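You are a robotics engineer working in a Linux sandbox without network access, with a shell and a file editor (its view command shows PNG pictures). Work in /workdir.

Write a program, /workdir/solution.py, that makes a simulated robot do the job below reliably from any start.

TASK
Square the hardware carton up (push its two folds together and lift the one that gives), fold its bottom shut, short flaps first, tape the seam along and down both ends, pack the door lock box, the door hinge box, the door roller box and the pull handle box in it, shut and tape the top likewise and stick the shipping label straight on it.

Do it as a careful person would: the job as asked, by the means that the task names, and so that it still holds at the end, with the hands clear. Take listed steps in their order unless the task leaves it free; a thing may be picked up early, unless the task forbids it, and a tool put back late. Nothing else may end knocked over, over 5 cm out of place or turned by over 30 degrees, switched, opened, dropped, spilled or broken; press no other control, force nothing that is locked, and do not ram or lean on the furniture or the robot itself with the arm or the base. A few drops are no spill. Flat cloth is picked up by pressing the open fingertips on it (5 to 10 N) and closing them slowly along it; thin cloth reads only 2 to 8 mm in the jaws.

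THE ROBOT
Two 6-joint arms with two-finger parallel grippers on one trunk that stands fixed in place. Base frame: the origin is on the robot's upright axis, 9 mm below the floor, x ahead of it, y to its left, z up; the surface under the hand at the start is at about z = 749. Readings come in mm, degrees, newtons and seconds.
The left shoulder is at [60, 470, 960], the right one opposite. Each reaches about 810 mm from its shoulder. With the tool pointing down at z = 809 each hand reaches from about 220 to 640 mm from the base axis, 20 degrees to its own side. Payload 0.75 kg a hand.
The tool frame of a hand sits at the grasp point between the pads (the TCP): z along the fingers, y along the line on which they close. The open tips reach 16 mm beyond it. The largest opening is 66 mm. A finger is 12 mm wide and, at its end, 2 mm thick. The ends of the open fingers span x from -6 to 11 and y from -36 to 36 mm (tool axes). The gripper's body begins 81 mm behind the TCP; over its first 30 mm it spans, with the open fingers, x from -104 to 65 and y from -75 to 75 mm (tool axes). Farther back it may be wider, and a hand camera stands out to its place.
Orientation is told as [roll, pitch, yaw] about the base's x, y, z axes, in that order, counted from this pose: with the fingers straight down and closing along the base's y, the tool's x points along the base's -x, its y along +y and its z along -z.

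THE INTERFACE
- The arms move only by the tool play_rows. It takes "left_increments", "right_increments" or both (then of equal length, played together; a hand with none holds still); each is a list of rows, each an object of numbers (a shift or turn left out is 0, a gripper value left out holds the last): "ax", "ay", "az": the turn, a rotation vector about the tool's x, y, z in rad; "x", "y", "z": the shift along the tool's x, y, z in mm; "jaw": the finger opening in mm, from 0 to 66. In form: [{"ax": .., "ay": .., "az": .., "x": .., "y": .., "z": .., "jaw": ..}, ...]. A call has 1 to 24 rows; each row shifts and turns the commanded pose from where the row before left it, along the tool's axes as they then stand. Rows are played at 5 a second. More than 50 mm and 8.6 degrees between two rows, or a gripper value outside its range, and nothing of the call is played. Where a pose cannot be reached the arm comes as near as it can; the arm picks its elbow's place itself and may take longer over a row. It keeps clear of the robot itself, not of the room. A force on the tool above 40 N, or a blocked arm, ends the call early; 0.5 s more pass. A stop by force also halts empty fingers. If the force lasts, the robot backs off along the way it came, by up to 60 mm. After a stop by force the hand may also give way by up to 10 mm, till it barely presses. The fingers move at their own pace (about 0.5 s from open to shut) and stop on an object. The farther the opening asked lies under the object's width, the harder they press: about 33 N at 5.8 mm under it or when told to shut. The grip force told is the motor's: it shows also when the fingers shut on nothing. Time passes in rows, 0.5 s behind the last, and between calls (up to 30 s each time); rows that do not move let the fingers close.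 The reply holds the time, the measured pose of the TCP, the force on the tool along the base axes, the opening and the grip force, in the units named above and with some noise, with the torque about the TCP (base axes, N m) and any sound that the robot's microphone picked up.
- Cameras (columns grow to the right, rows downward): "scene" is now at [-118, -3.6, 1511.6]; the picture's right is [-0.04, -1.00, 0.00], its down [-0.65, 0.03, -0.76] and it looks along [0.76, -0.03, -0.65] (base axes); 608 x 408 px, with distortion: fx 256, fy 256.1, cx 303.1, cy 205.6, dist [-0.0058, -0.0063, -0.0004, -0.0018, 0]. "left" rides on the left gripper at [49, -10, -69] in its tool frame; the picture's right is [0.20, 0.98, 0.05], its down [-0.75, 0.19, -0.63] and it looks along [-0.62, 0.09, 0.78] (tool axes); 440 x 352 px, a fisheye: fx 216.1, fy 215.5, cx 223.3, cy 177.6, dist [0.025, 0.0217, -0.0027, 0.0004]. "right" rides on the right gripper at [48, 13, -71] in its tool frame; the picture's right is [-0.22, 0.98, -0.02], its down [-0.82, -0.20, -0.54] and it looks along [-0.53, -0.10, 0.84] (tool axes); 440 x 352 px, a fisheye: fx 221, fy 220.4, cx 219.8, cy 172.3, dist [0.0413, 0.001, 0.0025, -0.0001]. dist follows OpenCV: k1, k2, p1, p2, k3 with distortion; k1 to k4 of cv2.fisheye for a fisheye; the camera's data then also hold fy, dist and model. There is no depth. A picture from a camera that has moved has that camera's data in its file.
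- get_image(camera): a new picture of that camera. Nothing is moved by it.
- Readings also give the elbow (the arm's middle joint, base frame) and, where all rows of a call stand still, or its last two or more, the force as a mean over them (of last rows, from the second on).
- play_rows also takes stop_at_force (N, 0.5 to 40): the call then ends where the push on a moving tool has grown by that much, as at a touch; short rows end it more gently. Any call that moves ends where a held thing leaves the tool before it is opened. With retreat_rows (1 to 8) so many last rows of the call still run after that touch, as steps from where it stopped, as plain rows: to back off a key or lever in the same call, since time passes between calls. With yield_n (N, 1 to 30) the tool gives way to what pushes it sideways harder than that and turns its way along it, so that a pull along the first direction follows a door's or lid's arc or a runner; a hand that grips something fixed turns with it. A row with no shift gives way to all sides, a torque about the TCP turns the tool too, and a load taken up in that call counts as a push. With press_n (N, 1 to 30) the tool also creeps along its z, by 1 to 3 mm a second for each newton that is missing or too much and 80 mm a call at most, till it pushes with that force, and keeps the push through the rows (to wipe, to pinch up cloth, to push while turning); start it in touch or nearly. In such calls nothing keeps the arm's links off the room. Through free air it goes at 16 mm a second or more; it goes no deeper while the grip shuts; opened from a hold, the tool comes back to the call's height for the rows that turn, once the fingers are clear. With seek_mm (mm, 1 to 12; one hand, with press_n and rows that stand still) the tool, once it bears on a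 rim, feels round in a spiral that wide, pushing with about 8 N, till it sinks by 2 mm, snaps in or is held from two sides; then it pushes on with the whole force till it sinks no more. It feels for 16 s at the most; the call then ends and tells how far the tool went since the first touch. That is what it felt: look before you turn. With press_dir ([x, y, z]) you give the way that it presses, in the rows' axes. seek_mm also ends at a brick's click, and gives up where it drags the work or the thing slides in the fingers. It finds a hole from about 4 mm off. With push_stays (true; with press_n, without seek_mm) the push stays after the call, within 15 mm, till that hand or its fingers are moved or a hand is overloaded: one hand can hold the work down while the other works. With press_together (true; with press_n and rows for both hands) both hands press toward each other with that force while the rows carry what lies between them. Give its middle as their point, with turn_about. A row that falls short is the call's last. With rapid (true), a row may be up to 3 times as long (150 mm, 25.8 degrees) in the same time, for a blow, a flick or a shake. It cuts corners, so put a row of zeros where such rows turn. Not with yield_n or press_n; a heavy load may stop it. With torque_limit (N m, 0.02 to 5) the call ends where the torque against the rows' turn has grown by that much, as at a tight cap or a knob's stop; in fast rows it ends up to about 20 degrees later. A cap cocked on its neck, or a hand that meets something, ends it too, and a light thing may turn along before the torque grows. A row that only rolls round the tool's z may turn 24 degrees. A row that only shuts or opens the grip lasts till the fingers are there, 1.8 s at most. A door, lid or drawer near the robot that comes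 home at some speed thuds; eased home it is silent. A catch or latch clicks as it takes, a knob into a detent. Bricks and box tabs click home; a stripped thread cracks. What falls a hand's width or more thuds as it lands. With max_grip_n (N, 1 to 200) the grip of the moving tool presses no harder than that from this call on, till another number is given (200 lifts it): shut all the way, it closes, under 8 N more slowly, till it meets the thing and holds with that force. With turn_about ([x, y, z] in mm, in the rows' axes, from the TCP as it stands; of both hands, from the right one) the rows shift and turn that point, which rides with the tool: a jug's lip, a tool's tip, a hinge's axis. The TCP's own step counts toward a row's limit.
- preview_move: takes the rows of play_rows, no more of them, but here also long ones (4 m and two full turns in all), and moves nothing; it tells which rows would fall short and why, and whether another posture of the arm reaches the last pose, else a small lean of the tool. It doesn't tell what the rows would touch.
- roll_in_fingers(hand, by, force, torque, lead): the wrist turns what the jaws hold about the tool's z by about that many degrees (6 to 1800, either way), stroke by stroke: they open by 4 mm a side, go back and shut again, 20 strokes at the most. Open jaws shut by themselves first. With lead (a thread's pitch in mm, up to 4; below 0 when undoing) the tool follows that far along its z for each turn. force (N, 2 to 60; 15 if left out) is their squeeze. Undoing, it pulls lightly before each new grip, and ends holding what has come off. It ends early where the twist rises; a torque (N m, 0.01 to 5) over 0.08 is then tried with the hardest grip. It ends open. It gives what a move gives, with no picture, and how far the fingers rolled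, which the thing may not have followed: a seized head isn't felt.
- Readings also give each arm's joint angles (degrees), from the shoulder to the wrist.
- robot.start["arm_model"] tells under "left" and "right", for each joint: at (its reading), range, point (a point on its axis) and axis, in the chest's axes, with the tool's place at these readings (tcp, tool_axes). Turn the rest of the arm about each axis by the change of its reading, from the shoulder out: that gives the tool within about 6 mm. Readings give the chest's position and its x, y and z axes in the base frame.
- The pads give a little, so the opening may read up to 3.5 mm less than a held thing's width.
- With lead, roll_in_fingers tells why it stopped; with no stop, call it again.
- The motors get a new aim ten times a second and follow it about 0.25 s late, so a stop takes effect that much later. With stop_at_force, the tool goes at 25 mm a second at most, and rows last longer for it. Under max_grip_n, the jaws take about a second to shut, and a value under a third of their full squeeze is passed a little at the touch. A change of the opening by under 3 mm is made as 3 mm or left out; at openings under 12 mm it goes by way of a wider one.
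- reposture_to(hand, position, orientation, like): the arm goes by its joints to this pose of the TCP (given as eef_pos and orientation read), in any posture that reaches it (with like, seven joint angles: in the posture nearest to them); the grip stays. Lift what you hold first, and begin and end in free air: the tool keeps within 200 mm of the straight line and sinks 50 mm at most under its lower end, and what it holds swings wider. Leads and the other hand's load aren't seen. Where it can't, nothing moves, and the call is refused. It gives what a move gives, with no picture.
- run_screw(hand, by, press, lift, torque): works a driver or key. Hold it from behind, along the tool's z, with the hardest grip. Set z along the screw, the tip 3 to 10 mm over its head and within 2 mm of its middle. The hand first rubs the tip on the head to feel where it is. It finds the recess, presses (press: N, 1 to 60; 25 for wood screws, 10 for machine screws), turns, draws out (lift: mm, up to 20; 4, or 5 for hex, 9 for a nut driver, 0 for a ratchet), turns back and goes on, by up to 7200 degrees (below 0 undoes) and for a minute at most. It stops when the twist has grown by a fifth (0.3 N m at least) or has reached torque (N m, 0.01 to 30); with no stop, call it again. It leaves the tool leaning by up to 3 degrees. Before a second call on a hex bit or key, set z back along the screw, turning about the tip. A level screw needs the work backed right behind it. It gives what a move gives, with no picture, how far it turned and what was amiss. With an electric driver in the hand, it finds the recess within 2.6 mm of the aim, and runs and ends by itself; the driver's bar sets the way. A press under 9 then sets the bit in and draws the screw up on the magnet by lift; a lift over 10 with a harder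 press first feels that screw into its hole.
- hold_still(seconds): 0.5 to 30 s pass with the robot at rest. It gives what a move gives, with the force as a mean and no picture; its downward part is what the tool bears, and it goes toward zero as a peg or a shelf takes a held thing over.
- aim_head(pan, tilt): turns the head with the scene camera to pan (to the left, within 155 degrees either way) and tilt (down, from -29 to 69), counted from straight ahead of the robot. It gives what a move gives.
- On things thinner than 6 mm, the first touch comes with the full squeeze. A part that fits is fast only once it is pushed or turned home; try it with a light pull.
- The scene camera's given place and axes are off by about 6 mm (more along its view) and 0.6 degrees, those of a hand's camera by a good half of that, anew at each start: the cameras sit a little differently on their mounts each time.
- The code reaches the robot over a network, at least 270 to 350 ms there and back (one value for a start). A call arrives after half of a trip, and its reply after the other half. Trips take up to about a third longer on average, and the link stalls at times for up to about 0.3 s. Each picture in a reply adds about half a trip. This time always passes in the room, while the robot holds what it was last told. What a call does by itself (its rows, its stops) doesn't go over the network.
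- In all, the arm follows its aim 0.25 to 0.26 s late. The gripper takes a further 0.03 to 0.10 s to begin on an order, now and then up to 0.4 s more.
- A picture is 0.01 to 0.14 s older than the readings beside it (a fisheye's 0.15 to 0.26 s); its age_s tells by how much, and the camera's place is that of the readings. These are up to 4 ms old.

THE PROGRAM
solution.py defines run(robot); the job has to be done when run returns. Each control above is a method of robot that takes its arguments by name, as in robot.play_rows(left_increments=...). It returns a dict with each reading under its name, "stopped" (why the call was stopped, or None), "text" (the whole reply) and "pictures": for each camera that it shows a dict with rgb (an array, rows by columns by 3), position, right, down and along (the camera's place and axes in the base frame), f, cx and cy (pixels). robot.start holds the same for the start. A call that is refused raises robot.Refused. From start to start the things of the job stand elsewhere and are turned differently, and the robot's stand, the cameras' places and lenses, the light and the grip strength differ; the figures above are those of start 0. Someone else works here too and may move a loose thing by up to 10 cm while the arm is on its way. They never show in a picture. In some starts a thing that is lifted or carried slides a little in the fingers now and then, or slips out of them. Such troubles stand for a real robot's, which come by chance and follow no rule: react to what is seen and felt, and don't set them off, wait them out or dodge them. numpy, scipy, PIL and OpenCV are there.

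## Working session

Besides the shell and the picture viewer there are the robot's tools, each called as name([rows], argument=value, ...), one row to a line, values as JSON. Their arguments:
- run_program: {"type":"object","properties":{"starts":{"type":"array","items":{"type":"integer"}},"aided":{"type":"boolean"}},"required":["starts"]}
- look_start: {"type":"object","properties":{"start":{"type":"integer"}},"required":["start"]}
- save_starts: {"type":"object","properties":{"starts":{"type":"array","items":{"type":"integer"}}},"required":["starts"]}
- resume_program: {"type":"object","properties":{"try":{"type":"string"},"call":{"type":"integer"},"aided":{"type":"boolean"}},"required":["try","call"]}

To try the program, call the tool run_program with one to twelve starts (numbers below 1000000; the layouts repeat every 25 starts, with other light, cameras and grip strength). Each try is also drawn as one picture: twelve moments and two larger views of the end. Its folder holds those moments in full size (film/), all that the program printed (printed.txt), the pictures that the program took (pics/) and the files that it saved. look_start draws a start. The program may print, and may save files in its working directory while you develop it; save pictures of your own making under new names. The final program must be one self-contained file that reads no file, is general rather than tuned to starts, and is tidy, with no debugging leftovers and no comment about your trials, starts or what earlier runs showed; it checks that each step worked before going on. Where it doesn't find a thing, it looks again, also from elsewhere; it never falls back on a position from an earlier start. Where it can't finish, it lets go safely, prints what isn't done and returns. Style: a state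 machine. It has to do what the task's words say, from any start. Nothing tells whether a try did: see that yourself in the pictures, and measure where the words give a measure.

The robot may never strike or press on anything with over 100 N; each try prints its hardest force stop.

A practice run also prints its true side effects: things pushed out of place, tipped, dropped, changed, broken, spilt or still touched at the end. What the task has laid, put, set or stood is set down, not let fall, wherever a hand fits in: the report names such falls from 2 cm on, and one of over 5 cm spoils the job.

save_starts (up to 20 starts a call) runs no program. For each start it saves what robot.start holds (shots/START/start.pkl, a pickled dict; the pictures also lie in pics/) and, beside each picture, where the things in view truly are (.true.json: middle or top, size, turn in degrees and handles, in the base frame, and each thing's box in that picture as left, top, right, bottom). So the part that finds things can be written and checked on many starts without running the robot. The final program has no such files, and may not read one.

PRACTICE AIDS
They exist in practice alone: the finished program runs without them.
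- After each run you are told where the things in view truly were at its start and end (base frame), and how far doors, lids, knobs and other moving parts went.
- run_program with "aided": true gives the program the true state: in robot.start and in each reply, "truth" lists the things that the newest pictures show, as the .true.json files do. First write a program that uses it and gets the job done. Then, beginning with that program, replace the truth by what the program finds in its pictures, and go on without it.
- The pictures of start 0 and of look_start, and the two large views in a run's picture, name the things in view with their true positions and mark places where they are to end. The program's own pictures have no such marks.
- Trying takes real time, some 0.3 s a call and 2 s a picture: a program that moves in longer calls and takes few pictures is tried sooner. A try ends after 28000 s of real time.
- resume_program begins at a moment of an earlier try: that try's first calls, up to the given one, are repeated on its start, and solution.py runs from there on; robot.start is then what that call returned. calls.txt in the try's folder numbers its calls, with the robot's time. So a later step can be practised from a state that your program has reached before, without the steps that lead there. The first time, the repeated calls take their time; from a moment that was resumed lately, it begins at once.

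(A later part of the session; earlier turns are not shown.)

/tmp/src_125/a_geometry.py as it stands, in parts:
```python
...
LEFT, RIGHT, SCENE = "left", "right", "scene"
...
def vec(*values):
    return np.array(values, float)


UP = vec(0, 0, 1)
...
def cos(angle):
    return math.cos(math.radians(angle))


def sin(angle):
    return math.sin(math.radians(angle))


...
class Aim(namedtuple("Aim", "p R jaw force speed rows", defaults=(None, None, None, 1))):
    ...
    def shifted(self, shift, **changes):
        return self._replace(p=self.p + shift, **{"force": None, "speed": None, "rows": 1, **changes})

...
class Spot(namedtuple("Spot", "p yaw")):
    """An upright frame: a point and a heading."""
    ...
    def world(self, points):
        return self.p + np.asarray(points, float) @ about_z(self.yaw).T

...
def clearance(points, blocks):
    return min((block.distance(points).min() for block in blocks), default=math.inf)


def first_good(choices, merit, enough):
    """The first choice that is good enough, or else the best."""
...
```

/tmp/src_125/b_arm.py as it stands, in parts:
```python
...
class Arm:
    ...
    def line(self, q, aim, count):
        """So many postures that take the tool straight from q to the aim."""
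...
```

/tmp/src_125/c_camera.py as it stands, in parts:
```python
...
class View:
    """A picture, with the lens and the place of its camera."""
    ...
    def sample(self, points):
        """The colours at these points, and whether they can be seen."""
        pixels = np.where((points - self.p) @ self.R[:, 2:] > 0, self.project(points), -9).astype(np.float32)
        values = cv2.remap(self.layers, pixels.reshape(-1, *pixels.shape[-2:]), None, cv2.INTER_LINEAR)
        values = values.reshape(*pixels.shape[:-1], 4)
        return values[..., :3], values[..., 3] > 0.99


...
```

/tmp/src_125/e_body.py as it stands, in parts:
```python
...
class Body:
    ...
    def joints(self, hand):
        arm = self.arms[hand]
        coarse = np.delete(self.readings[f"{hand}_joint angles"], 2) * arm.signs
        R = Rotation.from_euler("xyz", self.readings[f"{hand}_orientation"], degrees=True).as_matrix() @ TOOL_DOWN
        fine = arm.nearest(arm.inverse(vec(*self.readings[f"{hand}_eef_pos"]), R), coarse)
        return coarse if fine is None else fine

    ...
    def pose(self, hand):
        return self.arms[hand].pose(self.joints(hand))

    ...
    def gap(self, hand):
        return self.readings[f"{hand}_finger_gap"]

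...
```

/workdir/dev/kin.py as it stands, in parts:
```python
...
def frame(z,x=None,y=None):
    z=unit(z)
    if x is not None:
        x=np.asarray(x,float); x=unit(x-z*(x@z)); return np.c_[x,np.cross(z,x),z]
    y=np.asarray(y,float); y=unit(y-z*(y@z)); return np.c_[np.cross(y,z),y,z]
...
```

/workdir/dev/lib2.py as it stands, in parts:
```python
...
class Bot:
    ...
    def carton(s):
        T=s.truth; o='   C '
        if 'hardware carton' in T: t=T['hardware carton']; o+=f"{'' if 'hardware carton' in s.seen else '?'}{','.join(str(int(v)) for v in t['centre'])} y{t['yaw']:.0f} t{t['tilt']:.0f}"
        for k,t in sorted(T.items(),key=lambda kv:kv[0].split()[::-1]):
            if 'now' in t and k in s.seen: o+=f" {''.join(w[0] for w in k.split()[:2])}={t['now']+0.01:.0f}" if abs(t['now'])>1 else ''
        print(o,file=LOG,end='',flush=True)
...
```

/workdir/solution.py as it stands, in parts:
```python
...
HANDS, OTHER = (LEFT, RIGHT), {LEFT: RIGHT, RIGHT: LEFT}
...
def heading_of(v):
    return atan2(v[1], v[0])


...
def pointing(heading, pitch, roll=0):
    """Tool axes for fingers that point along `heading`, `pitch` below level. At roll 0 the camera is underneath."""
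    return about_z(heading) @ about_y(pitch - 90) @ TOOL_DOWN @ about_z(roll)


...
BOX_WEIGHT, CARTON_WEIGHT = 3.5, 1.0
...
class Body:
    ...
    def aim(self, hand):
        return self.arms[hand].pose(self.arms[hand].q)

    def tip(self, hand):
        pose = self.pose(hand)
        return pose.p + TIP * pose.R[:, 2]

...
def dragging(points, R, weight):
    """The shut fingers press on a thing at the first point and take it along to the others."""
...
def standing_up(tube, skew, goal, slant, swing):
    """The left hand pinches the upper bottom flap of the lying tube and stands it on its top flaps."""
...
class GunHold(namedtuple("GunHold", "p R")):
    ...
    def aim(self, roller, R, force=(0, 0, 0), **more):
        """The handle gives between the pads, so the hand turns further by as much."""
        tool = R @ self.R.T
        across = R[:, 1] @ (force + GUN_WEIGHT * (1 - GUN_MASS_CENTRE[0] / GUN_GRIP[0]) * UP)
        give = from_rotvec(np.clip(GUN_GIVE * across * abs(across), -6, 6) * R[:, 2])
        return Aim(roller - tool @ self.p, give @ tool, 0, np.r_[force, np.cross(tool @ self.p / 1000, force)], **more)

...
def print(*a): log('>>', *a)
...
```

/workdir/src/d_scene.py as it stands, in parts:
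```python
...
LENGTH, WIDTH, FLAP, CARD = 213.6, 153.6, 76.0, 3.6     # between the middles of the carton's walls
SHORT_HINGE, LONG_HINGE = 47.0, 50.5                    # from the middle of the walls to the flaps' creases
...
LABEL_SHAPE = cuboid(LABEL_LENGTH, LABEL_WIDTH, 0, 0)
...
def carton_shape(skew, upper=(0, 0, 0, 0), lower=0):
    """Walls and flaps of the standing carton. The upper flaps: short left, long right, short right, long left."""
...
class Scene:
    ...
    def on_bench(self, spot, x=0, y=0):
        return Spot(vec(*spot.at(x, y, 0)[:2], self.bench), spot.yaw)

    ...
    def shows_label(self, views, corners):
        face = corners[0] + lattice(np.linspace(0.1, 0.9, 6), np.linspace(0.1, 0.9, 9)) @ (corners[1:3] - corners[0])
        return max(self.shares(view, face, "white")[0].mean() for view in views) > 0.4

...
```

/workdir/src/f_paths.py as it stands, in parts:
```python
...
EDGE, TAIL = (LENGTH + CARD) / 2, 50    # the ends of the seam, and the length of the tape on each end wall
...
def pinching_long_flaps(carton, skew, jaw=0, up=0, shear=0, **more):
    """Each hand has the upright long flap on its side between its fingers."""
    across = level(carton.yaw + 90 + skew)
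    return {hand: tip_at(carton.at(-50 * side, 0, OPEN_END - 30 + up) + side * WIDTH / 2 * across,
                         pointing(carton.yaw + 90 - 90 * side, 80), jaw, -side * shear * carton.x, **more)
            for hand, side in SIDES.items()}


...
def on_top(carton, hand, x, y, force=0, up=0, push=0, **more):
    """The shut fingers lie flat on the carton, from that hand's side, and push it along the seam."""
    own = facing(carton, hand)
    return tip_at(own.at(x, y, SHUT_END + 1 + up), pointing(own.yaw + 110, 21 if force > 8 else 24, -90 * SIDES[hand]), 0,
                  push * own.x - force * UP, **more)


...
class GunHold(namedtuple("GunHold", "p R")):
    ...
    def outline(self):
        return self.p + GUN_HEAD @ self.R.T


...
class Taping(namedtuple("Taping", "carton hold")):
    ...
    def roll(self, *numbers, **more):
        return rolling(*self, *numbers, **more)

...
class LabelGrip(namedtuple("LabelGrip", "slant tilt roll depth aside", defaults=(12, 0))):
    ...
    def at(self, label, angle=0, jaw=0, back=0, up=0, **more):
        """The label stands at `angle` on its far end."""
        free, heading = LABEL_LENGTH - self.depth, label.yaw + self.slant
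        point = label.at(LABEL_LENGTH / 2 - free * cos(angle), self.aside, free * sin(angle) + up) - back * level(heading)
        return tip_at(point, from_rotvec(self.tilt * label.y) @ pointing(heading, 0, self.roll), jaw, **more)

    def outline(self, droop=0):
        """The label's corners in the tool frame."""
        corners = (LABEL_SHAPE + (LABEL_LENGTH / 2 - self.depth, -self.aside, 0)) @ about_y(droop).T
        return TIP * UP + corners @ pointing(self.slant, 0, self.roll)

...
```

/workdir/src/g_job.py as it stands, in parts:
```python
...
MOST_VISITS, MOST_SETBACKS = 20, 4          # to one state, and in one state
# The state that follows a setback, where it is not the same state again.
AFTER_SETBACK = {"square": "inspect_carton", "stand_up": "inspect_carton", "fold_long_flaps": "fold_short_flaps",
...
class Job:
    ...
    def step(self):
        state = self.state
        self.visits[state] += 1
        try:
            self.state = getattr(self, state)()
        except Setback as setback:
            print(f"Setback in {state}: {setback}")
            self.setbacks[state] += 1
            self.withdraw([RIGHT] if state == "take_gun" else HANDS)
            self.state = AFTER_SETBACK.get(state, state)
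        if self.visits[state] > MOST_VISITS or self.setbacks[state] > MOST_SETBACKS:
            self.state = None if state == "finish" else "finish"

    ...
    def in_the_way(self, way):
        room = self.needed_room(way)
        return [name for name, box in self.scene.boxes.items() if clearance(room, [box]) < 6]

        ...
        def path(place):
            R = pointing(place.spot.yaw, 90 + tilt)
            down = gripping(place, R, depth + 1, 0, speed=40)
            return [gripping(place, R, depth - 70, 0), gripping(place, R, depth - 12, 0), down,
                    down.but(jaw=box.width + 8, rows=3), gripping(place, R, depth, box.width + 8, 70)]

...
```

```bash
cd /workdir && sed -i "s|^s=''.join(open(f).read() for f in sorted(glob.glob('/workdir/src/\[a-y\]_\*.py')))|s='\\\\n\\\\n\\\\n'.join(open(f).read().strip('\\\\n') for f in sorted(glob.glob('/workdir/src/[a-y]_*.py')))+'\\\\n'|" mk && grep -n "^s=" mk && awk 'length>130 {print FILENAME":"FNR":"$0}' src/[a-g]*.py
```

```text
5:s='\n\n\n'.join(open(f).read().strip('\n') for f in sorted(glob.glob('/workdir/src/[a-y]_*.py')))+'\n'
src/d_scene.py:34:        panels += [(end * hinge * UP, FLAP * (inward * sin(fold) + end * UP * cos(fold)), 2) for end, fold in ((1, angle), (-1, lower))]
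src/d_scene.py:78:            return Block(self.on_bench(self.carton), *(2 * self.flare() + (LENGTH + 10, WIDTH + 10)), self.carton.p[2] - self.bench + rise)
src/d_scene.py:140:        cover, evidence = np.array([(sighting.cover(shape(*starts[0])), sighting.evidence) for sighting in sightings]).swapaxes(0, 1)
src/d_scene.py:185:            np.ptp(np.median(rgb[..., 0], axis=1)) for rgb, known in (view.sample(way.world(lines)) for view in views) if known.all()))
src/d_scene.py:189:        marks = [("card", height, lattice(shift + np.linspace(-100, 100, 4), (-120, 0, 120))) for shift, height in ((-15, 6), (15, 140))]
src/d_scene.py:204:            lambda skew, *flaps: carton_shape(skew, flaps, lower), [self.on_bench(start).raised(height) for start in (self.carton, spot)],
src/d_scene.py:247:        marks = [("red", 36, lattice(range(-280, -170, 12), [33])), ("orange", 52, circle(-105, 57, 47)), ("red", 52, circle(-105, 57, 24))]
src/d_scene.py:281:        marks = [("not card", height, lattice(range(-50, 51, 20), range(-30, 31, 20))), ("card", height, lattice((-70, 70), (-20, 0, 20)))]
src/e_body.py:22:        self.sounds.update(word for line in reply["text"].splitlines() if line.startswith("heard") for word in re.findall(r"\w+", line))
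src/e_body.py:68:            views.append(View(camera, picture, {hand: (arm, self.joints(hand), self.gap(hand)) for hand, arm in self.arms.items()}))
src/e_body.py:102:        """Postures a row apart that lead, joint by joint, from the present one through these. The wrist passes straight in one step."""
src/e_body.py:146:            return vec(clearance(points, blocks), min(self.from_other_arm(hand, points, 0), self.from_other_arm(hand, *arm.spheres(q, jaw))))
src/e_body.py:173:        """Takes one hand after the other through free air to the beginning of its path. `carried` are points in the tool frame."""
src/f_paths.py:82:                     pinching_long_flaps(carton, skew, rows=4), pinching_long_flaps(goal, past, 0, 4, past / 10, rows=8, speed=40),
src/f_paths.py:92:    point = carton.at(-side * (LENGTH / 2 + out - radius * sin(angle)), aside, SHORT_HINGE + radius * cos(angle) + up) - 3 * inward
src/f_paths.py:236:                self.roll(EDGE, TAIL, 90, 28, away=30), self.roll(EDGE, -30, 90, 0, away=40), self.roll(EDGE, -90, 90, -10, away=20)]
src/f_paths.py:317:    tips = (carton.at(STACK_X, lateral - inner, 2 * CARD - SHUT_END + base) + tilt @ (inner * carton.y + (box.height - depth) * UP))
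src/g_job.py:77:            way = [pose.but(rows=3), back, back.shifted(50 * UP - 30 * pose.R[:, 2]), back.shifted(110 * UP + 60 * unit(arm.shoulder - pose.p))]
src/g_job.py:175:        return [flat_block(a.toward(b, t)) for a, b in zip(stops, stops[1:]) for t in np.linspace(0, 1, 2 + int(a.apart(b, 220) / 30))]
src/g_job.py:192:            return (norm(goal.p - flat.p) / 2 + abs(wrap(goal.yaw - flat.yaw)) + abs(goal.p[1]) / 2 + 80 * len(self.in_the_way([goal]))
src/g_job.py:202:            return first_good([[goal], *([Spot(flat.p + d, flat.yaw), Spot(goal.p + d, goal.yaw), goal] for d in detours)], room, 0)
src/g_job.py:270:        choices = ((shift, hand, dragging([top, top + shift], pointing(heading_of(top - body.arms[hand].shoulder), pitch), BOX_WEIGHT))
src/g_job.py:389:        take, carry, leave = max((standing_up(tube, scene.skew, goal, slant, swing) for slant in (10, 20, 32) for swing in (-20, 0, 20)),
src/g_job.py:467:        off_short_flap = body.aim(LEFT).shifted(120 * UP - 70 * first.x, speed=120) if body.tip(LEFT)[2] < first.p[2] + 80 else None
src/g_job.py:535:        body.move({LEFT: [*rocking_off(pressing, 70), on_top(carton, LEFT, 0, -55, up=20), on_top(carton, LEFT, 0, -55, 12, rows=4)]}, 60)
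src/g_job.py:668:        if scene.shows_label(views[:1], scene.label.world(LABEL_SHAPE)) or not scene.shows_label(views[1:2], tool.p + grip.outline() @ tool.R.T):
```

```bash
cd /workdir && cp -r src /tmp/src_before16 && python3 - <<'E'
import re
def sub(f, a, b):
    s=open('src/'+f).read(); assert s.count(a)==1,(f,a,s.count(a)); open('src/'+f,'w').write(s.replace(a,b))
sub('d_scene.py',"end * UP * cos(fold)), 2) for end, fold in ((1, angle), (-1, lower))]","end * UP * cos(fold)), 2)\n                   for end, fold in ((1, angle), (-1, lower))]")
sub('d_scene.py',"(LENGTH + 10, WIDTH + 10)), self.carton.p[2] - self.bench + rise)","(LENGTH + 10, WIDTH + 10)),\n                         self.carton.p[2] - self.bench + rise)")
sub('d_scene.py',"sighting.evidence) for sighting in sightings]).swapaxes(0, 1)","sighting.evidence)\n                                    for sighting in sightings]).swapaxes(0, 1)")
sub('d_scene.py',"axis=1)) for rgb, known in (view.sample(way.world(lines))","axis=1))\n            for rgb, known in (view.sample(way.world(lines))")
sub('d_scene.py',"(-120, 0, 120))) for shift, height in","(-120, 0, 120)))\n                 for shift, height in")
sub('d_scene.py',"carton_shape(skew, flaps, lower), [self.on_bench(start)","carton_shape(skew, flaps, lower),\n            [self.on_bench(start)")
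sub('d_scene.py',"""[33])), ("orange", 52,""","""[33])),\n                 ("orange", 52,""")
sub('d_scene.py',"""range(-30, 31, 20))), ("card", height,""","""range(-30, 31, 20))),\n                 ("card", height,""")
sub('e_body.py',"""if line.startswith("heard") for word""","""if line.startswith("heard")\n                           for word""")
sub('e_body.py',"""            views.append(View(camera, picture, {hand: (arm, self.joints(hand), self.gap(hand)) for hand, arm in self.arms.items()}))""","""            stance = {hand: (arm, self.joints(hand), self.gap(hand)) for hand, arm in self.arms.items()}\n            views.append(View(camera, picture, stance))""")
sub('e_body.py',"Postures a row apart that lead, joint by joint, from the present one through these. The wrist passes straight in one step.","Postures a row apart that lead from the present one through these. The wrist passes straight in one step.")
sub('e_body.py',"vec(clearance(points, blocks), min(self.from_other_arm","vec(clearance(points, blocks),\n                       min(self.from_other_arm")
sub('e_body.py',"Takes one hand after the other through free air to the beginning of its path. `carried` are points in the tool frame.","Takes one hand after the other through free air to where its path begins. `carried` are points in the tool frame.")
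sub('f_paths.py',"pinching_long_flaps(carton, skew, rows=4), pinching_long_flaps(goal, past, 0, 4,","pinching_long_flaps(carton, skew, rows=4),\n                     pinching_long_flaps(goal, past, 0, 4,")
sub('f_paths.py',"    point = carton.at(-side * (LENGTH / 2 + out - radius * sin(angle)), aside, SHORT_HINGE + radius * cos(angle) + up) - 3 * inward","    along = -side * (LENGTH / 2 + out - radius * sin(angle))\n    point = carton.at(along, aside, SHORT_HINGE + radius * cos(angle) + up) - 3 * inward")
sub('f_paths.py',"self.roll(EDGE, -30, 90, 0, away=40), self.roll(EDGE, -90","self.roll(EDGE, -30, 90, 0, away=40),\n                self.roll(EDGE, -90")
sub('f_paths.py',"SHUT_END + base) + tilt @ (inner","SHUT_END + base)\n            + tilt @ (inner")
sub('g_job.py',"30 * pose.R[:, 2]), back.shifted(110","30 * pose.R[:, 2]),\n                   back.shifted(110")
sub('g_job.py',"zip(stops, stops[1:]) for t in np.linspace(0, 1, 2 + int(a.apart","zip(stops, stops[1:])\n                for t in np.linspace(0, 1, 2 + int(a.apart")
sub('g_job.py',"            return first_good([[goal], *([Spot(flat.p + d, flat.yaw), Spot(goal.p + d, goal.yaw), goal] for d in detours)], room, 0)","            ways = [[goal], *([Spot(flat.p + d, flat.yaw), Spot(goal.p + d, goal.yaw), goal] for d in detours)]\n            return first_good(ways, room, 0)")
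sub('g_job.py',"on_top(carton, LEFT, 0, -55, up=20), on_top(carton, LEFT, 0, -55, 12, rows=4)]}, 60)","on_top(carton, LEFT, 0, -55, up=20),\n                          on_top(carton, LEFT, 0, -55, 12, rows=4)]}, 60)")
sub('g_job.py',"""        if scene.shows_label(views[:1], scene.label.world(LABEL_SHAPE)) or not scene.shows_label(views[1:2], tool.p + grip.outline() @ tool.R.T):""","""        on_feeder = scene.shows_label(views[:1], scene.label.world(LABEL_SHAPE))\n        if on_feeder or not scene.shows_label(views[1:2], tool.p + grip.outline() @ tool.R.T):""")
E
sed -n '190,197p;270,278p;389,396p;467,474p' src/g_job.py; sed -n '86,97p' src/f_paths.py
```

```text
    def plan_squaring(self):
        scene, flat, fixed = self.scene, self.scene.flat, [self.scene.gun_block(), *self.scene.fixtures()]

        def effort(goal):
            return (norm(goal.p - flat.p) / 2 + abs(wrap(goal.yaw - flat.yaw)) + abs(goal.p[1]) / 2 + 80 * len(self.in_the_way([goal]))
                    + 200 * sum(goal.apart(place) < 25 for place in self.bad_places))

        def room(way):
            return norm((top + shift)[:2] - BEST_BOX_PLACE) + 3 * max(0, (np.minimum(gaps[0], 15) - gaps).max())

        shifts = sorted((length * level(heading) for length in (40, 70, 100) for heading in range(0, 360, 15)), key=cost)
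        choices = ((shift, hand, dragging([top, top + shift], pointing(heading_of(top - body.arms[hand].shoulder), pitch), BOX_WEIGHT))
                   for shift in shifts[:20] for hand in HANDS for pitch in (70, 58, 48, 38, 30, 85))
        shift, hand, path = first_good(choices, lambda choice: self.margin({choice[1]: choice[2]}, others), 3)
        self.rest(OTHER[hand])
        self.travel({hand: path})
        if self.see_box(name, hand):
            self.overbend = min(150, self.overbend + 8)
            scene.flat = scene.on_bench(tube, WIDTH / 2 * (1 + sin(scene.skew)))
            return "square"
        take, carry, leave = max((standing_up(tube, scene.skew, goal, slant, swing) for slant in (10, 20, 32) for swing in (-20, 0, 20)),
                                 key=lambda stages: self.margin({LEFT: sum(stages, [])}, scene.fixtures()))
        self.rest(RIGHT)
        self.travel({LEFT: take + carry})
        if self.has_moved(scene.find_tube, tube):
        """The right hand holds its flap down till the left one lies across both."""
        body = self.body
        first, rest = self.begin_long_flap(RIGHT)
        off_short_flap = body.aim(LEFT).shifted(120 * UP - 70 * first.x, speed=120) if body.tip(LEFT)[2] < first.p[2] + 80 else None
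        body.move({LEFT: [off_short_flap], RIGHT: [rest[0] if off_short_flap is None else None, *rest]}, 40)
        body.move({RIGHT: [over_long_flap(first, RIGHT, 75), over_long_flap(first, RIGHT, 55),
                           over_long_flap(first, RIGHT, 48, up=12), on_top(first, RIGHT, 25, -30, up=60),
                           on_top(first, RIGHT, 25, -27, 5), on_top(first, RIGHT, 25, -27, 12, rows=3)]}, 60)


def on_short_flap(carton, hand, angle, force=0, out=0, up=0):
    """The inner fingertip lies on the outside of the short flap on that hand's side, which is folded by `angle`."""
    side = SIDES[hand]
    inward = side * carton.x * cos(angle) - UP * sin(angle)
    radius, aside, steepest, leans = (38, 18, 88, (48, 22, 12, 8)) if hand == RIGHT else (46, 2, 62, (0, 0, 0, 0))
    along = -side * (LENGTH / 2 + out - radius * sin(angle))
    point = carton.at(along, aside, SHORT_HINGE + radius * cos(angle) + up) - 3 * inward
    R = pointing(carton.yaw + 90 - 90 * side, np.interp(angle, (0, 110), (44, steepest)), 90)
    R = from_rotvec(np.interp(angle, (0, 60, 90, 130), leans) * carton.x) @ R
    jaw = np.interp(angle, (10, 60, 105, 135, 150), (0, OPEN, OPEN, 34, 22)) * (hand == RIGHT)
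```

```bash
cd /workdir && python3 - <<'E'
def sub(f, a, b):
    s=open('src/'+f).read(); assert s.count(a)==1,(f,a,s.count(a)); open('src/'+f,'w').write(s.replace(a,b))
sub('g_job.py',"abs(goal.p[1]) / 2 + 80 * len(self.in_the_way([goal]))\n                    + 200","abs(goal.p[1]) / 2\n                    + 80 * len(self.in_the_way([goal])) + 200")
sub('g_job.py',"""        choices = ((shift, hand, dragging([top, top + shift], pointing(heading_of(top - body.arms[hand].shoulder), pitch), BOX_WEIGHT))""","""        headings = {hand: heading_of(top - body.arms[hand].shoulder) for hand in HANDS}\n        choices = ((shift, hand, dragging([top, top + shift], pointing(headings[hand], pitch), BOX_WEIGHT))""")
sub('g_job.py',"""        take, carry, leave = max((standing_up(tube, scene.skew, goal, slant, swing) for slant in (10, 20, 32) for swing in (-20, 0, 20)),
                                 key=lambda""","""        choices = (standing_up(tube, scene.skew, goal, slant, swing) for slant in (10, 20, 32) for swing in (-20, 0, 20))
        take, carry, leave = max(choices, key=lambda""")
sub('g_job.py',"""        off_short_flap = body.aim(LEFT).shifted(120 * UP - 70 * first.x, speed=120) if body.tip(LEFT)[2] < first.p[2] + 80 else None""","""        holds_short_flap = body.tip(LEFT)[2] < first.p[2] + 80
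        off_short_flap = body.aim(LEFT).shifted(120 * UP - 70 * first.x, speed=120) if holds_short_flap else None""")
sub('g_job.py',"""        except Setback as setback:
            print(f"Setback in""","""        except (Setback, *FAILED_FITS) as setback:
            print(f"Setback in""")
sub('g_job.py',"""# The state that follows a setback""","""FAILED_FITS = (ValueError, RuntimeError, cv2.error)     # raised where pictures show too little for a fit
# The state that follows a setback""")
E
./mk final && awk 'length>130' solution.py | wc -l && wc solution.py && python3 -m pyflakes solution.py; grep -n "^# ----" -B2 solution.py | cut -c1-50 | head -40; python3 dev/mc.py 2,6,11
```

```text
0
  2243  13719 114727 solution.py
24-
25-
26:# ---------------------------------------------
--
171-
172-
173:# --------------------------------------------
--
372-
373-
374:# --------------------------------------------
--
493-
494-
495:# --------------------------------------------
--
644-
645-
646:# --------------------------------------------
--
942-
943-
944:# --------------------------------------------
--
1123-
1124-
1125:# -------------------------------------------
--
1527-
1528-
1529:# -------------------------------------------
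2 park4 drag1 in19 {} [] 19s
6 park2 drag0 in6 {} [] 14s
11 park2 drag0 in10 {} [] 19s
python3.13: No module named pyflakes
```

run_program(starts=[202,206,211,213,215,222,200,203,208,209,217,220])

```text
start 202: the program ran to its end; ended at 1200 s after 502 calls; force stops 0; side effects: none; picture: runs/132_start202/film.png
truly, at the start (base frame, mm): hardware carton middle [334.0, -81.0, 742.0], turned -70.0 degrees; door lock box middle [576.0, 182.0, 759.0], turned 140.0 degrees; hardware carton inside top [292.0, -96.0, 819.0], turned -70.0 degrees; door hinge box middle [625.0, 70.0, 756.0], turned -6.0 degrees; door roller box middle [448.0, 276.0, 761.0], turned -110.0 degrees; pull handle box middle [367.0, 143.0, 755.0], turned 104.0 degrees; shipping label middle [567.0, -304.0, 815.0], turned -91.0 degrees; hardware carton left wall middle [324.0, -53.0, 748.0], turned to 2.0 degrees (shut 90.0, open 0.0); hardware carton left bottom flap middle [244.0, -82.0, 748.0], turned to 0.0 degrees (shut 90.0, open 0.0); hardware carton front bottom flap middle [250.0, -111.0, 742.0], turned to 0.0 degrees (shut 90.0, open 0.0); hardware carton back wall middle [385.0, -222.0, 751.0], turned to 178.0 degrees (shut 90.0, open 0.0); hardware carton left top flap middle [403.0, -24.0, 748.0], turned to 0.0 degrees (shut 90.0, open 0.0); hardware carton back bottom flap middle [302.0, -252.0, 751.0], turned to 0.0 degrees (shut 90.0, open 0.0); hardware carton front top flap middle [417.0, -51.0, 742.0], turned to 0.0 degrees (shut 90.0, open 0.0); hardware carton back top flap middle [469.0, -191.0, 751.0], turned to 0.0 degrees (shut 90.0, open 0.0); label feeder middle [593.0, -304.0, 778.0], turned -91.0 degrees
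truly, at the end (base frame, mm): hardware carton middle [349.0, -66.0, 792.0], turned 146.0 degrees; shipping label middle [376.0, -28.0, 845.0], turned -123.0 degrees; red tape gun middle [360.0, -510.0, 769.0], turned 4.0 degrees; label feeder middle [593.0, -304.0, 778.0], turned -91.0 degrees; hardware carton right top flap middle [334.0, 39.0, 839.0], turned to 89.9 degrees (shut 90.0, open 0.0); hardware carton right wall middle [301.0, 59.0, 792.0], turned to 87.6 degrees (shut 90.0, open 0.0); hardware carton front top flap middle [371.0, -34.0, 843.0], turned to 90.3 degrees (shut 90.0, open 0.0); hardware carton back wall middle [430.0, 65.0, 792.0], turned to 92.4 degrees (shut 90.0, open 0.0); hardware carton back top flap middle [409.0, 33.0, 843.0], turned to 90.2 degrees (shut 90.0, open 0.0); hardware carton left top flap middle [446.0, -40.0, 839.0], turned to 90.0 degrees (shut 90.0, open 0.0)
truly, parts that move: hardware carton left wall turns from 90 (shut) to 0 (open) degrees: 2 at the start, 2 to 133.8 on the way, 87.6 at the end; hardware carton left bottom flap turns from 90 (shut) to 0 (open) degrees: 0 at the start, 0 to 105.8 on the way, 89.7 at the end; hardware carton front bottom flap turns from 90 (shut) to 0 (open) degrees: 0 at the start, 0 to 90.3 on the way, 90 at the end; hardware carton back wall turns from 90 (shut) to 0 (open) degrees: 178 at the start, 46.2 to 178 on the way, 92.4 at the end; hardware carton left top flap turns from 90 (shut) to 0 (open) degrees: 0 at the start, 0 to 146.2 on the way, 90 at the end; hardware carton back bottom flap turns from 90 (shut) to 0 (open) degrees: 0 at the start, -1.4 to 90.3 on the way, 90 at the end; hardware carton front top flap turns from 90 (shut) to 0 (open) degrees: 0 at the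 start, -51.8 to 90.3 on the way, 90.3 at the end; hardware carton back top flap turns from 90 (shut) to 0 (open) degrees: 0 at the start, -50.2 to 90.3 on the way, 90.2 at the end
The label is 0.5 degrees off the seam's line.
The job is done.

start 206: the program ran to its end; ended at 1087 s after 451 calls; force stops 0; side effects: none; picture: runs/132_start206/film.png
truly, at the start (base frame, mm): door lock box middle [377.0, 148.0, 768.0], turned -174.0 degrees; hardware carton inside top [363.0, -52.0, 828.0], turned -89.0 degrees; door hinge box middle [493.0, 143.0, 765.0], turned 78.0 degrees; door roller box middle [375.0, 259.0, 769.0], turned -44.0 degrees; pull handle box middle [602.0, 203.0, 764.0], turned -48.0 degrees; shipping label middle [609.0, -394.0, 824.0], turned -93.0 degrees; hardware carton back bottom flap middle [321.0, -202.0, 760.0], turned to 0.0 degrees (shut 90.0, open 0.0); hardware carton front bottom flap middle [318.0, -52.0, 751.0], turned to 0.0 degrees (shut 90.0, open 0.0); hardware carton back wall middle [410.0, -201.0, 760.0], turned to 178.0 degrees (shut 90.0, open 0.0); hardware carton left bottom flap middle [322.0, -22.0, 757.0], turned to 0.0 degrees (shut 90.0, open 0.0); hardware carton left wall middle [407.0, -21.0, 757.0], turned to 2.0 degrees (shut 90.0, open 0.0); hardware carton back top flap middle [498.0, -200.0, 760.0], turned to 0.0 degrees (shut 90.0, open 0.0); hardware carton left top flap middle [492.0, -20.0, 757.0], turned to 0.0 degrees (shut 90.0, open 0.0); hardware carton front top flap middle [496.0, -50.0, 751.0], turned to 0.0 degrees (shut 90.0, open 0.0)
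truly, at the end (base frame, mm): hardware carton middle [341.0, -71.0, 802.0], turned 148.0 degrees; shipping label middle [362.0, -30.0, 854.0], turned -123.0 degrees; red tape gun middle [417.0, -575.0, 778.0], turned 32.0 degrees; label feeder middle [635.0, -395.0, 787.0], turned -93.0 degrees; hardware carton front top flap middle [361.0, -39.0, 852.0], turned to 90.3 degrees (shut 90.0, open 0.0); hardware carton back wall middle [417.0, 62.0, 802.0], turned to 92.4 degrees (shut 90.0, open 0.0); hardware carton right top flap middle [322.0, 33.0, 848.0], turned to 89.9 degrees (shut 90.0, open 0.0); hardware carton left top flap middle [437.0, -42.0, 848.0], turned to 89.9 degrees (shut 90.0, open 0.0); hardware carton right wall middle [289.0, 52.0, 802.0], turned to 87.6 degrees (shut 90.0, open 0.0); hardware carton back top flap middle [397.0, 30.0, 852.0], turned to 90.2 degrees (shut 90.0, open 0.0); wedge board middle [417.0, 805.0, 757.0], turned -93.0 degrees; hardware carton left wall middle [470.0, -61.0, 802.0], turned to 87.6 degrees (shut 90.0, open 0.0)
truly, parts that move: hardware carton back bottom flap turns from 90 (shut) to 0 (open) degrees: 0 at the start, -1.2 to 90.3 on the way, 90.2 at the end; hardware carton front bottom flap turns from 90 (shut) to 0 (open) degrees: 0 at the start, 0 to 90.3 on the way, 90.2 at the end; hardware carton back wall turns from 90 (shut) to 0 (open) degrees: 178 at the start, 45 to 178 on the way, 92.4 at the end; hardware carton left bottom flap turns from 90 (shut) to 0 (open) degrees: 0 at the start, 0 to 105 on the way, 89.7 at the end; hardware carton left wall turns from 90 (shut) to 0 (open) degrees: 2 at the start, 2 to 135 on the way, 87.6 at the end; hardware carton back top flap turns from 90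 (shut) to 0 (open) degrees: 0 at the start, -49.4 to 90.3 on the way, 90.2 at the end; hardware carton left top flap turns from 90 (shut) to 0 (open) degrees: 0 at the start, 0 to 145.5 on the way, 89.9 at the end; hardware carton front top flap turns from 90 (shut) to 0 (open) degrees: 0 at the start, -53.7 to 90.3 on the way, 90.3 at the end
The label is 1.2 degrees off the seam's line.
The job is done.

start 211: the program ran to its end; ended at 1013 s after 427 calls; force stops 0; side effects: none; picture: runs/132_start211/film.png
truly, at the start (base frame, mm): hardware carton middle [365.0, 53.0, 746.0], turned -58.0 degrees; door lock box middle [466.0, 315.0, 761.0], turned 66.0 degrees; hardware carton inside top [327.0, 29.0, 822.0], turned -58.0 degrees; door hinge box middle [262.0, 170.0, 758.0], turned -8.0 degrees; door roller box middle [557.0, 298.0, 762.0], turned 58.0 degrees; pull handle box middle [559.0, 150.0, 757.0], turned 18.0 degrees; shipping label middle [590.0, -265.0, 819.0], turned -65.0 degrees; hardware carton front bottom flap middle [290.0, 6.0, 746.0], turned to 0.0 degrees (shut 90.0, open 0.0); hardware carton left bottom flap middle [277.0, 33.0, 752.0], turned to 0.0 degrees (shut 90.0, open 0.0); hardware carton back bottom flap middle [369.0, -122.0, 755.0], turned to 0.0 degrees (shut 90.0, open 0.0); hardware carton left wall middle [349.0, 78.0, 752.0], turned to 2.0 degrees (shut 90.0, open 0.0); hardware carton back wall middle [445.0, -74.0, 755.0], turned to 178.0 degrees (shut 90.0, open 0.0); hardware carton left top flap middle [421.0, 123.0, 752.0], turned to 0.0 degrees (shut 90.0, open 0.0); hardware carton front top flap middle [441.0, 100.0, 746.0], turned to 0.0 degrees (shut 90.0, open 0.0); hardware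 carton back top flap middle [520.0, -27.0, 755.0], turned to 0.0 degrees (shut 90.0, open 0.0)
truly, at the end (base frame, mm): hardware carton middle [349.0, -64.0, 796.0], turned 147.0 degrees; hardware carton inside top [391.0, 0.0, 752.0], turned 147.0 degrees; shipping label middle [371.0, -25.0, 849.0], turned -122.0 degrees; red tape gun middle [443.0, -480.0, 773.0], turned -53.0 degrees; label feeder middle [614.0, -254.0, 781.0], turned -65.0 degrees; hardware carton right top flap middle [332.0, 40.0, 843.0], turned to 89.9 degrees (shut 90.0, open 0.0); hardware carton right wall middle [300.0, 60.0, 796.0], turned to 87.9 degrees (shut 90.0, open 0.0); hardware carton back wall middle [429.0, 67.0, 796.0], turned to 92.1 degrees (shut 90.0, open 0.0); hardware carton front top flap middle [370.0, -32.0, 847.0], turned to 90.3 degrees (shut 90.0, open 0.0); hardware carton back top flap middle [408.0, 35.0, 847.0], turned to 90.2 degrees (shut 90.0, open 0.0); hardware carton left top flap middle [446.0, -37.0, 843.0], turned to 90.0 degrees (shut 90.0, open 0.0)
truly, parts that move: hardware carton front bottom flap turns from 90 (shut) to 0 (open) degrees: 0 at the start, 0 to 90.3 on the way, 90 at the end; hardware carton left bottom flap turns from 90 (shut) to 0 (open) degrees: 0 at the start, 0 to 102.7 on the way, 89.7 at the end; hardware carton back bottom flap turns from 90 (shut) to 0 (open) degrees: 0 at the start, -1.4 to 90.3 on the way, 90.2 at the end; hardware carton left wall turns from 90 (shut) to 0 (open) degrees: 2 at the start, 2 to 135 on the way, 87.9 at the end; hardware carton back wall turns from 90 (shut) to 0 (open) degrees: 178 at the start, 45 to 178 on the way, 92.1 at the end; hardware carton left top flap turns from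 90 (shut) to 0 (open) degrees: 0 at the start, 0 to 143.4 on the way, 90 at the end; hardware carton front top flap turns from 90 (shut) to 0 (open) degrees: 0 at the start, -51.7 to 90.3 on the way, 90.3 at the end; hardware carton back top flap turns from 90 (shut) to 0 (open) degrees: 0 at the start, -50 to 90.3 on the way, 90.2 at the end
The label is 0.3 degrees off the seam's line.
The job is done.

start 213: the program ran to its end; ended at 695 s after 322 calls; force stops 0; side effects: none; picture: runs/132_start213/film.png
truly, at the start (base frame, mm): hardware carton middle [456.0, 25.0, 751.0], turned -99.0 degrees; door lock box middle [640.0, 269.0, 767.0], turned -22.0 degrees; hardware carton inside top [412.0, 33.0, 828.0], turned -99.0 degrees; door hinge box middle [646.0, 86.0, 764.0], turned -88.0 degrees; door roller box middle [470.0, 232.0, 768.0], turned -98.0 degrees; pull handle box middle [317.0, 213.0, 763.0], turned 124.0 degrees; shipping label middle [586.0, -340.0, 824.0], turned -86.0 degrees; hardware carton back bottom flap middle [345.0, -108.0, 760.0], turned to 0.0 degrees (shut 90.0, open 0.0); hardware carton back wall middle [432.0, -122.0, 760.0], turned to 178.0 degrees (shut 90.0, open 0.0); hardware carton front bottom flap middle [369.0, 40.0, 751.0], turned to 0.0 degrees (shut 90.0, open 0.0); hardware carton back top flap middle [520.0, -137.0, 760.0], turned to 0.0 degrees (shut 90.0, open 0.0); hardware carton left bottom flap middle [378.0, 69.0, 758.0], turned to 0.0 degrees (shut 90.0, open 0.0); hardware carton left wall middle [461.0, 55.0, 758.0], turned to 2.0 degrees (shut 90.0, open 0.0); hardware carton front top flap middle [544.0, 11.0, 751.0], turned to 0.0 degrees (shut 90.0, open 0.0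); hardware carton left top flap middle [545.0, 41.0, 758.0], turned to 0.0 degrees (shut 90.0, open 0.0); label feeder middle [612.0, -338.0, 787.0], turned -86.0 degrees
truly, at the end (base frame, mm): hardware carton middle [407.0, -98.0, 876.0], turned -9.0 degrees; door lock box middle [417.0, 355.0, 767.0], turned -90.0 degrees; hardware carton inside top [420.0, -23.0, 920.0], turned -9.0 degrees; door hinge box middle [520.0, 448.0, 764.0], turned -90.0 degrees; door roller box middle [500.0, 353.0, 768.0], turned -89.0 degrees; pull handle box middle [338.0, 348.0, 763.0], turned 91.0 degrees; shipping label middle [586.0, -340.0, 824.0], turned -86.0 degrees; red tape gun middle [499.0, -497.0, 778.0], turned -52.0 degrees; label feeder middle [612.0, -338.0, 787.0], turned -86.0 degrees; hardware carton front bottom flap middle [413.0, -61.0, 928.0], turned to 87.8 degrees (shut 90.0, open 0.0); hardware carton front top flap middle [407.0, -97.0, 787.0], turned to 1.6 degrees (shut 90.0, open 0.0); hardware carton back wall middle [439.0, 52.0, 876.0], turned to 92.6 degrees (shut 90.0, open 0.0); hardware carton left bottom flap middle [355.0, -13.0, 923.0], turned to 89.6 degrees (shut 90.0, open 0.0); hardware carton back bottom flap middle [433.0, 14.0, 928.0], turned to 87.8 degrees (shut 90.0, open 0.0)
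truly, parts that move: hardware carton back bottom flap turns from 90 (shut) to 0 (open) degrees: 0 at the start, -1.6 to 90.2 on the way, 87.8 at the end; hardware carton back wall turns from 90 (shut) to 0 (open) degrees: 178 at the start, 45 to 178 on the way, 92.6 at the end; hardware carton front bottom flap turns from 90 (shut) to 0 (open) degrees: 0 at the start, 0 to 90.3 on the way, 87.8 at the end; hardware carton back top flap turns from 90 (shut) to 0 (open) degrees: 0 at the start, -1.7 to 6.1 on the way, -1.2 at the end; hardware carton left bottom flap turns from 90 (shut) to 0 (open) degrees: 0 at the start, 0 to 104.6 on the way, 89.6 at the end; hardware carton left wall turns from 90 (shut) to 0 (open) degrees: 2 at the start, 2 to 135 on the way, 87.4 at the end; hardware carton front top flap turns from 90 (shut) to 0 (open) degrees: 0 at the start, -3.8 to 1.6 on the way, 1.6 at the end; hardware carton left top flap turns from 90 (shut) to 0 (open) degrees: 0 at the start, 0 to 0 on the way, 0 at the end
Setback in take_gun: stopped in row 11 (right hand): the held thing left the tool; the commanded pose is now the measured one
No one strip covers the seam and both ends; taping again.
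Setback in check_tape: the right hand cannot work at [ 591. -157. 1026.]
Setback in check_tape: the right hand cannot work at [ 591. -157. 1026.]
Setback in check_tape: the right hand cannot work at [ 591. -157. 1026.]
Not done: shut and tape the bottom; pack the boxes; shut and tape the top; stick on the label

start 215: the program ran to its end; ended at 1264 s after 518 calls; force stops 0; side effects: none; picture: runs/132_start215/film.png
truly, at the start (base frame, mm): hardware carton middle [409.0, -17.0, 742.0], turned -93.0 degrees; door lock box middle [533.0, 213.0, 758.0], turned -46.0 degrees; hardware carton inside top [365.0, -15.0, 818.0], turned -93.0 degrees; door hinge box middle [650.0, -86.0, 755.0], turned -104.0 degrees; door roller box middle [548.0, 345.0, 759.0], turned -171.0 degrees; pull handle box middle [418.0, 340.0, 754.0], turned 86.0 degrees; shipping label middle [640.0, -219.0, 815.0], turned -99.0 degrees; hardware carton left wall middle [411.0, 13.0, 748.0], turned to 2.0 degrees (shut 90.0, open 0.0); hardware carton left bottom flap middle [326.0, 17.0, 748.0], turned to 0.0 degrees (shut 90.0, open 0.0); hardware carton left top flap middle [495.0, 9.0, 748.0], turned to 0.0 degrees (shut 90.0, open 0.0); hardware carton front bottom flap middle [321.0, -13.0, 742.0], turned to 0.0 degrees (shut 90.0, open 0.0); hardware carton front top flap middle [498.0, -21.0, 742.0], turned to 0.0 degrees (shut 90.0, open 0.0); red tape gun middle [554.0, -476.0, 769.0], turned 82.0 degrees
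truly, at the end (base frame, mm): hardware carton middle [345.0, -86.0, 792.0], turned 151.0 degrees; hardware carton inside top [383.0, -19.0, 748.0], turned 151.0 degrees; shipping label middle [360.0, -46.0, 845.0], turned -119.0 degrees; red tape gun middle [554.0, -464.0, 769.0], turned 79.0 degrees; hardware carton front top flap middle [364.0, -53.0, 843.0], turned to 90.2 degrees (shut 90.0, open 0.0); hardware carton left top flap middle [441.0, -53.0, 839.0], turned to 89.9 degrees (shut 90.0, open 0.0); hardware carton left wall middle [475.0, -70.0, 792.0], turned to 88.5 degrees (shut 90.0, open 0.0); hardware carton back wall middle [418.0, 50.0, 792.0], turned to 91.5 degrees (shut 90.0, open 0.0)
truly, parts that move: hardware carton left wall turns from 90 (shut) to 0 (open) degrees: 2 at the start, 2 to 135 on the way, 88.5 at the end; hardware carton left bottom flap turns from 90 (shut) to 0 (open) degrees: 0 at the start, 0 to 102.8 on the way, 89.7 at the end; hardware carton left top flap turns from 90 (shut) to 0 (open) degrees: 0 at the start, 0 to 142.3 on the way, 89.9 at the end; hardware carton front bottom flap turns from 90 (shut) to 0 (open) degrees: 0 at the start, 0 to 90.3 on the way, 90.2 at the end; hardware carton front top flap turns from 90 (shut) to 0 (open) degrees: 0 at the start, -52 to 90.3 on the way, 90.2 at the end; hardware carton right wall turns from 90 (shut) to 0 (open) degrees: 2 at the start, 2 to 135 on the way, 88.5 at the end; hardware carton right bottom flap turns from 90 (shut) to 0 (open) degrees: -0 at the start, -0 to 141.3 on the way, 89.7 at the end; hardware carton back wall turns from 90 (shut) to 0 (open) degrees: 178 at the start, 45 to 178 on the way, 91.5 at the end
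No one strip covers the seam and both ends; taping again.
The label is 0.2 degrees off the seam's line.
The job is done.

start 222: the program ran to its end; ended at 1447 s after 617 calls; force stops 0; side effects: none; picture: runs/132_start222/film.png
truly, at the start (base frame, mm): hardware carton middle [412.0, 68.0, 746.0], turned -112.0 degrees; door lock box middle [597.0, 30.0, 763.0], turned -99.0 degrees; hardware carton inside top [371.0, 85.0, 823.0], turned -112.0 degrees; door hinge box middle [463.0, 272.0, 760.0], turned -91.0 degrees; door roller box middle [360.0, 269.0, 765.0], turned -92.0 degrees; pull handle box middle [287.0, 254.0, 759.0], turned -95.0 degrees; shipping label middle [492.0, -264.0, 820.0], turned -90.0 degrees; hardware carton back wall middle [355.0, -70.0, 755.0], turned to 178.0 degrees (shut 90.0, open 0.0); hardware carton back bottom flap middle [273.0, -36.0, 755.0], turned to 0.0 degrees (shut 90.0, open 0.0); hardware carton back top flap middle [437.0, -104.0, 755.0], turned to 0.0 degrees (shut 90.0, open 0.0); hardware carton front bottom flap middle [330.0, 102.0, 746.0], turned to 0.0 degrees (shut 90.0, open 0.0); hardware carton left wall middle [423.0, 96.0, 753.0], turned to 2.0 degrees (shut 90.0, open 0.0); hardware carton front top flap middle [494.0, 35.0, 746.0], turned to 0.0 degrees (shut 90.0, open 0.0); label feeder middle [518.0, -264.0, 782.0], turned -90.0 degrees; hardware carton left bottom flap middle [345.0, 129.0, 753.0], turned to 0.0 degrees (shut 90.0, open 0.0); hardware carton left top flap middle [502.0, 64.0, 753.0], turned to 0.0 degrees (shut 90.0, open 0.0)
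truly, at the end (base frame, mm): hardware carton middle [366.0, -84.0, 797.0], turned 154.0 degrees; hardware carton inside top [399.0, -14.0, 752.0], turned 154.0 degrees; shipping label middle [492.0, -264.0, 820.0], turned -90.0 degrees; red tape gun middle [441.0, -499.0, 773.0], turned -47.0 degrees; label feeder middle [518.0, -264.0, 782.0], turned -90.0 degrees; hardware carton front top flap middle [382.0, -49.0, 847.0], turned to 90.1 degrees (shut 90.0, open 0.0); hardware carton left top flap middle [459.0, -44.0, 844.0], turned to 89.9 degrees (shut 90.0, open 0.0); hardware carton back wall middle [429.0, 57.0, 797.0], turned to 91.6 degrees (shut 90.0, open 0.0); hardware carton back top flap middle [412.0, 22.0, 847.0], turned to 90.2 degrees (shut 90.0, open 0.0); hardware carton right top flap middle [336.0, 17.0, 844.0], turned to 89.9 degrees (shut 90.0, open 0.0)
truly, parts that move: hardware carton back wall turns from 90 (shut) to 0 (open) degrees: 178 at the start, 45 to 178 on the way, 91.6 at the end; hardware carton back bottom flap turns from 90 (shut) to 0 (open) degrees: 0 at the start, -6.2 to 90.3 on the way, 90.2 at the end; hardware carton back top flap turns from 90 (shut) to 0 (open) degrees: 0 at the start, -48.4 to 90.3 on the way, 90.2 at the end; hardware carton front bottom flap turns from 90 (shut) to 0 (open) degrees: 0 at the start, -1.5 to 90.3 on the way, 90.2 at the end; hardware carton left wall turns from 90 (shut) to 0 (open) degrees: 2 at the start, 2 to 135 on the way, 88.4 at the end; hardware carton front top flap turns from 90 (shut) to 0 (open) degrees: 0 at the start, -53 to 90.3 on the way, 90.1 at the end; hardware carton left bottom flap turns from 90 (shut) to 0 (open) degrees: 0 at the start, 0 to 104.6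 on the way, 89.7 at the end; hardware carton left top flap turns from 90 (shut) to 0 (open) degrees: 0 at the start, 0 to 143.1 on the way, 89.9 at the end
No one strip covers the seam and both ends; taping again.
No one strip covers the seam and both ends; taping again.
No one strip covers the seam and both ends; taping again.
Not done: shut and tape the top; stick on the label

start 200: the program ran to its end; ended at 1138 s after 474 calls; force stops 0; side effects: none; picture: runs/132_start200/film.png
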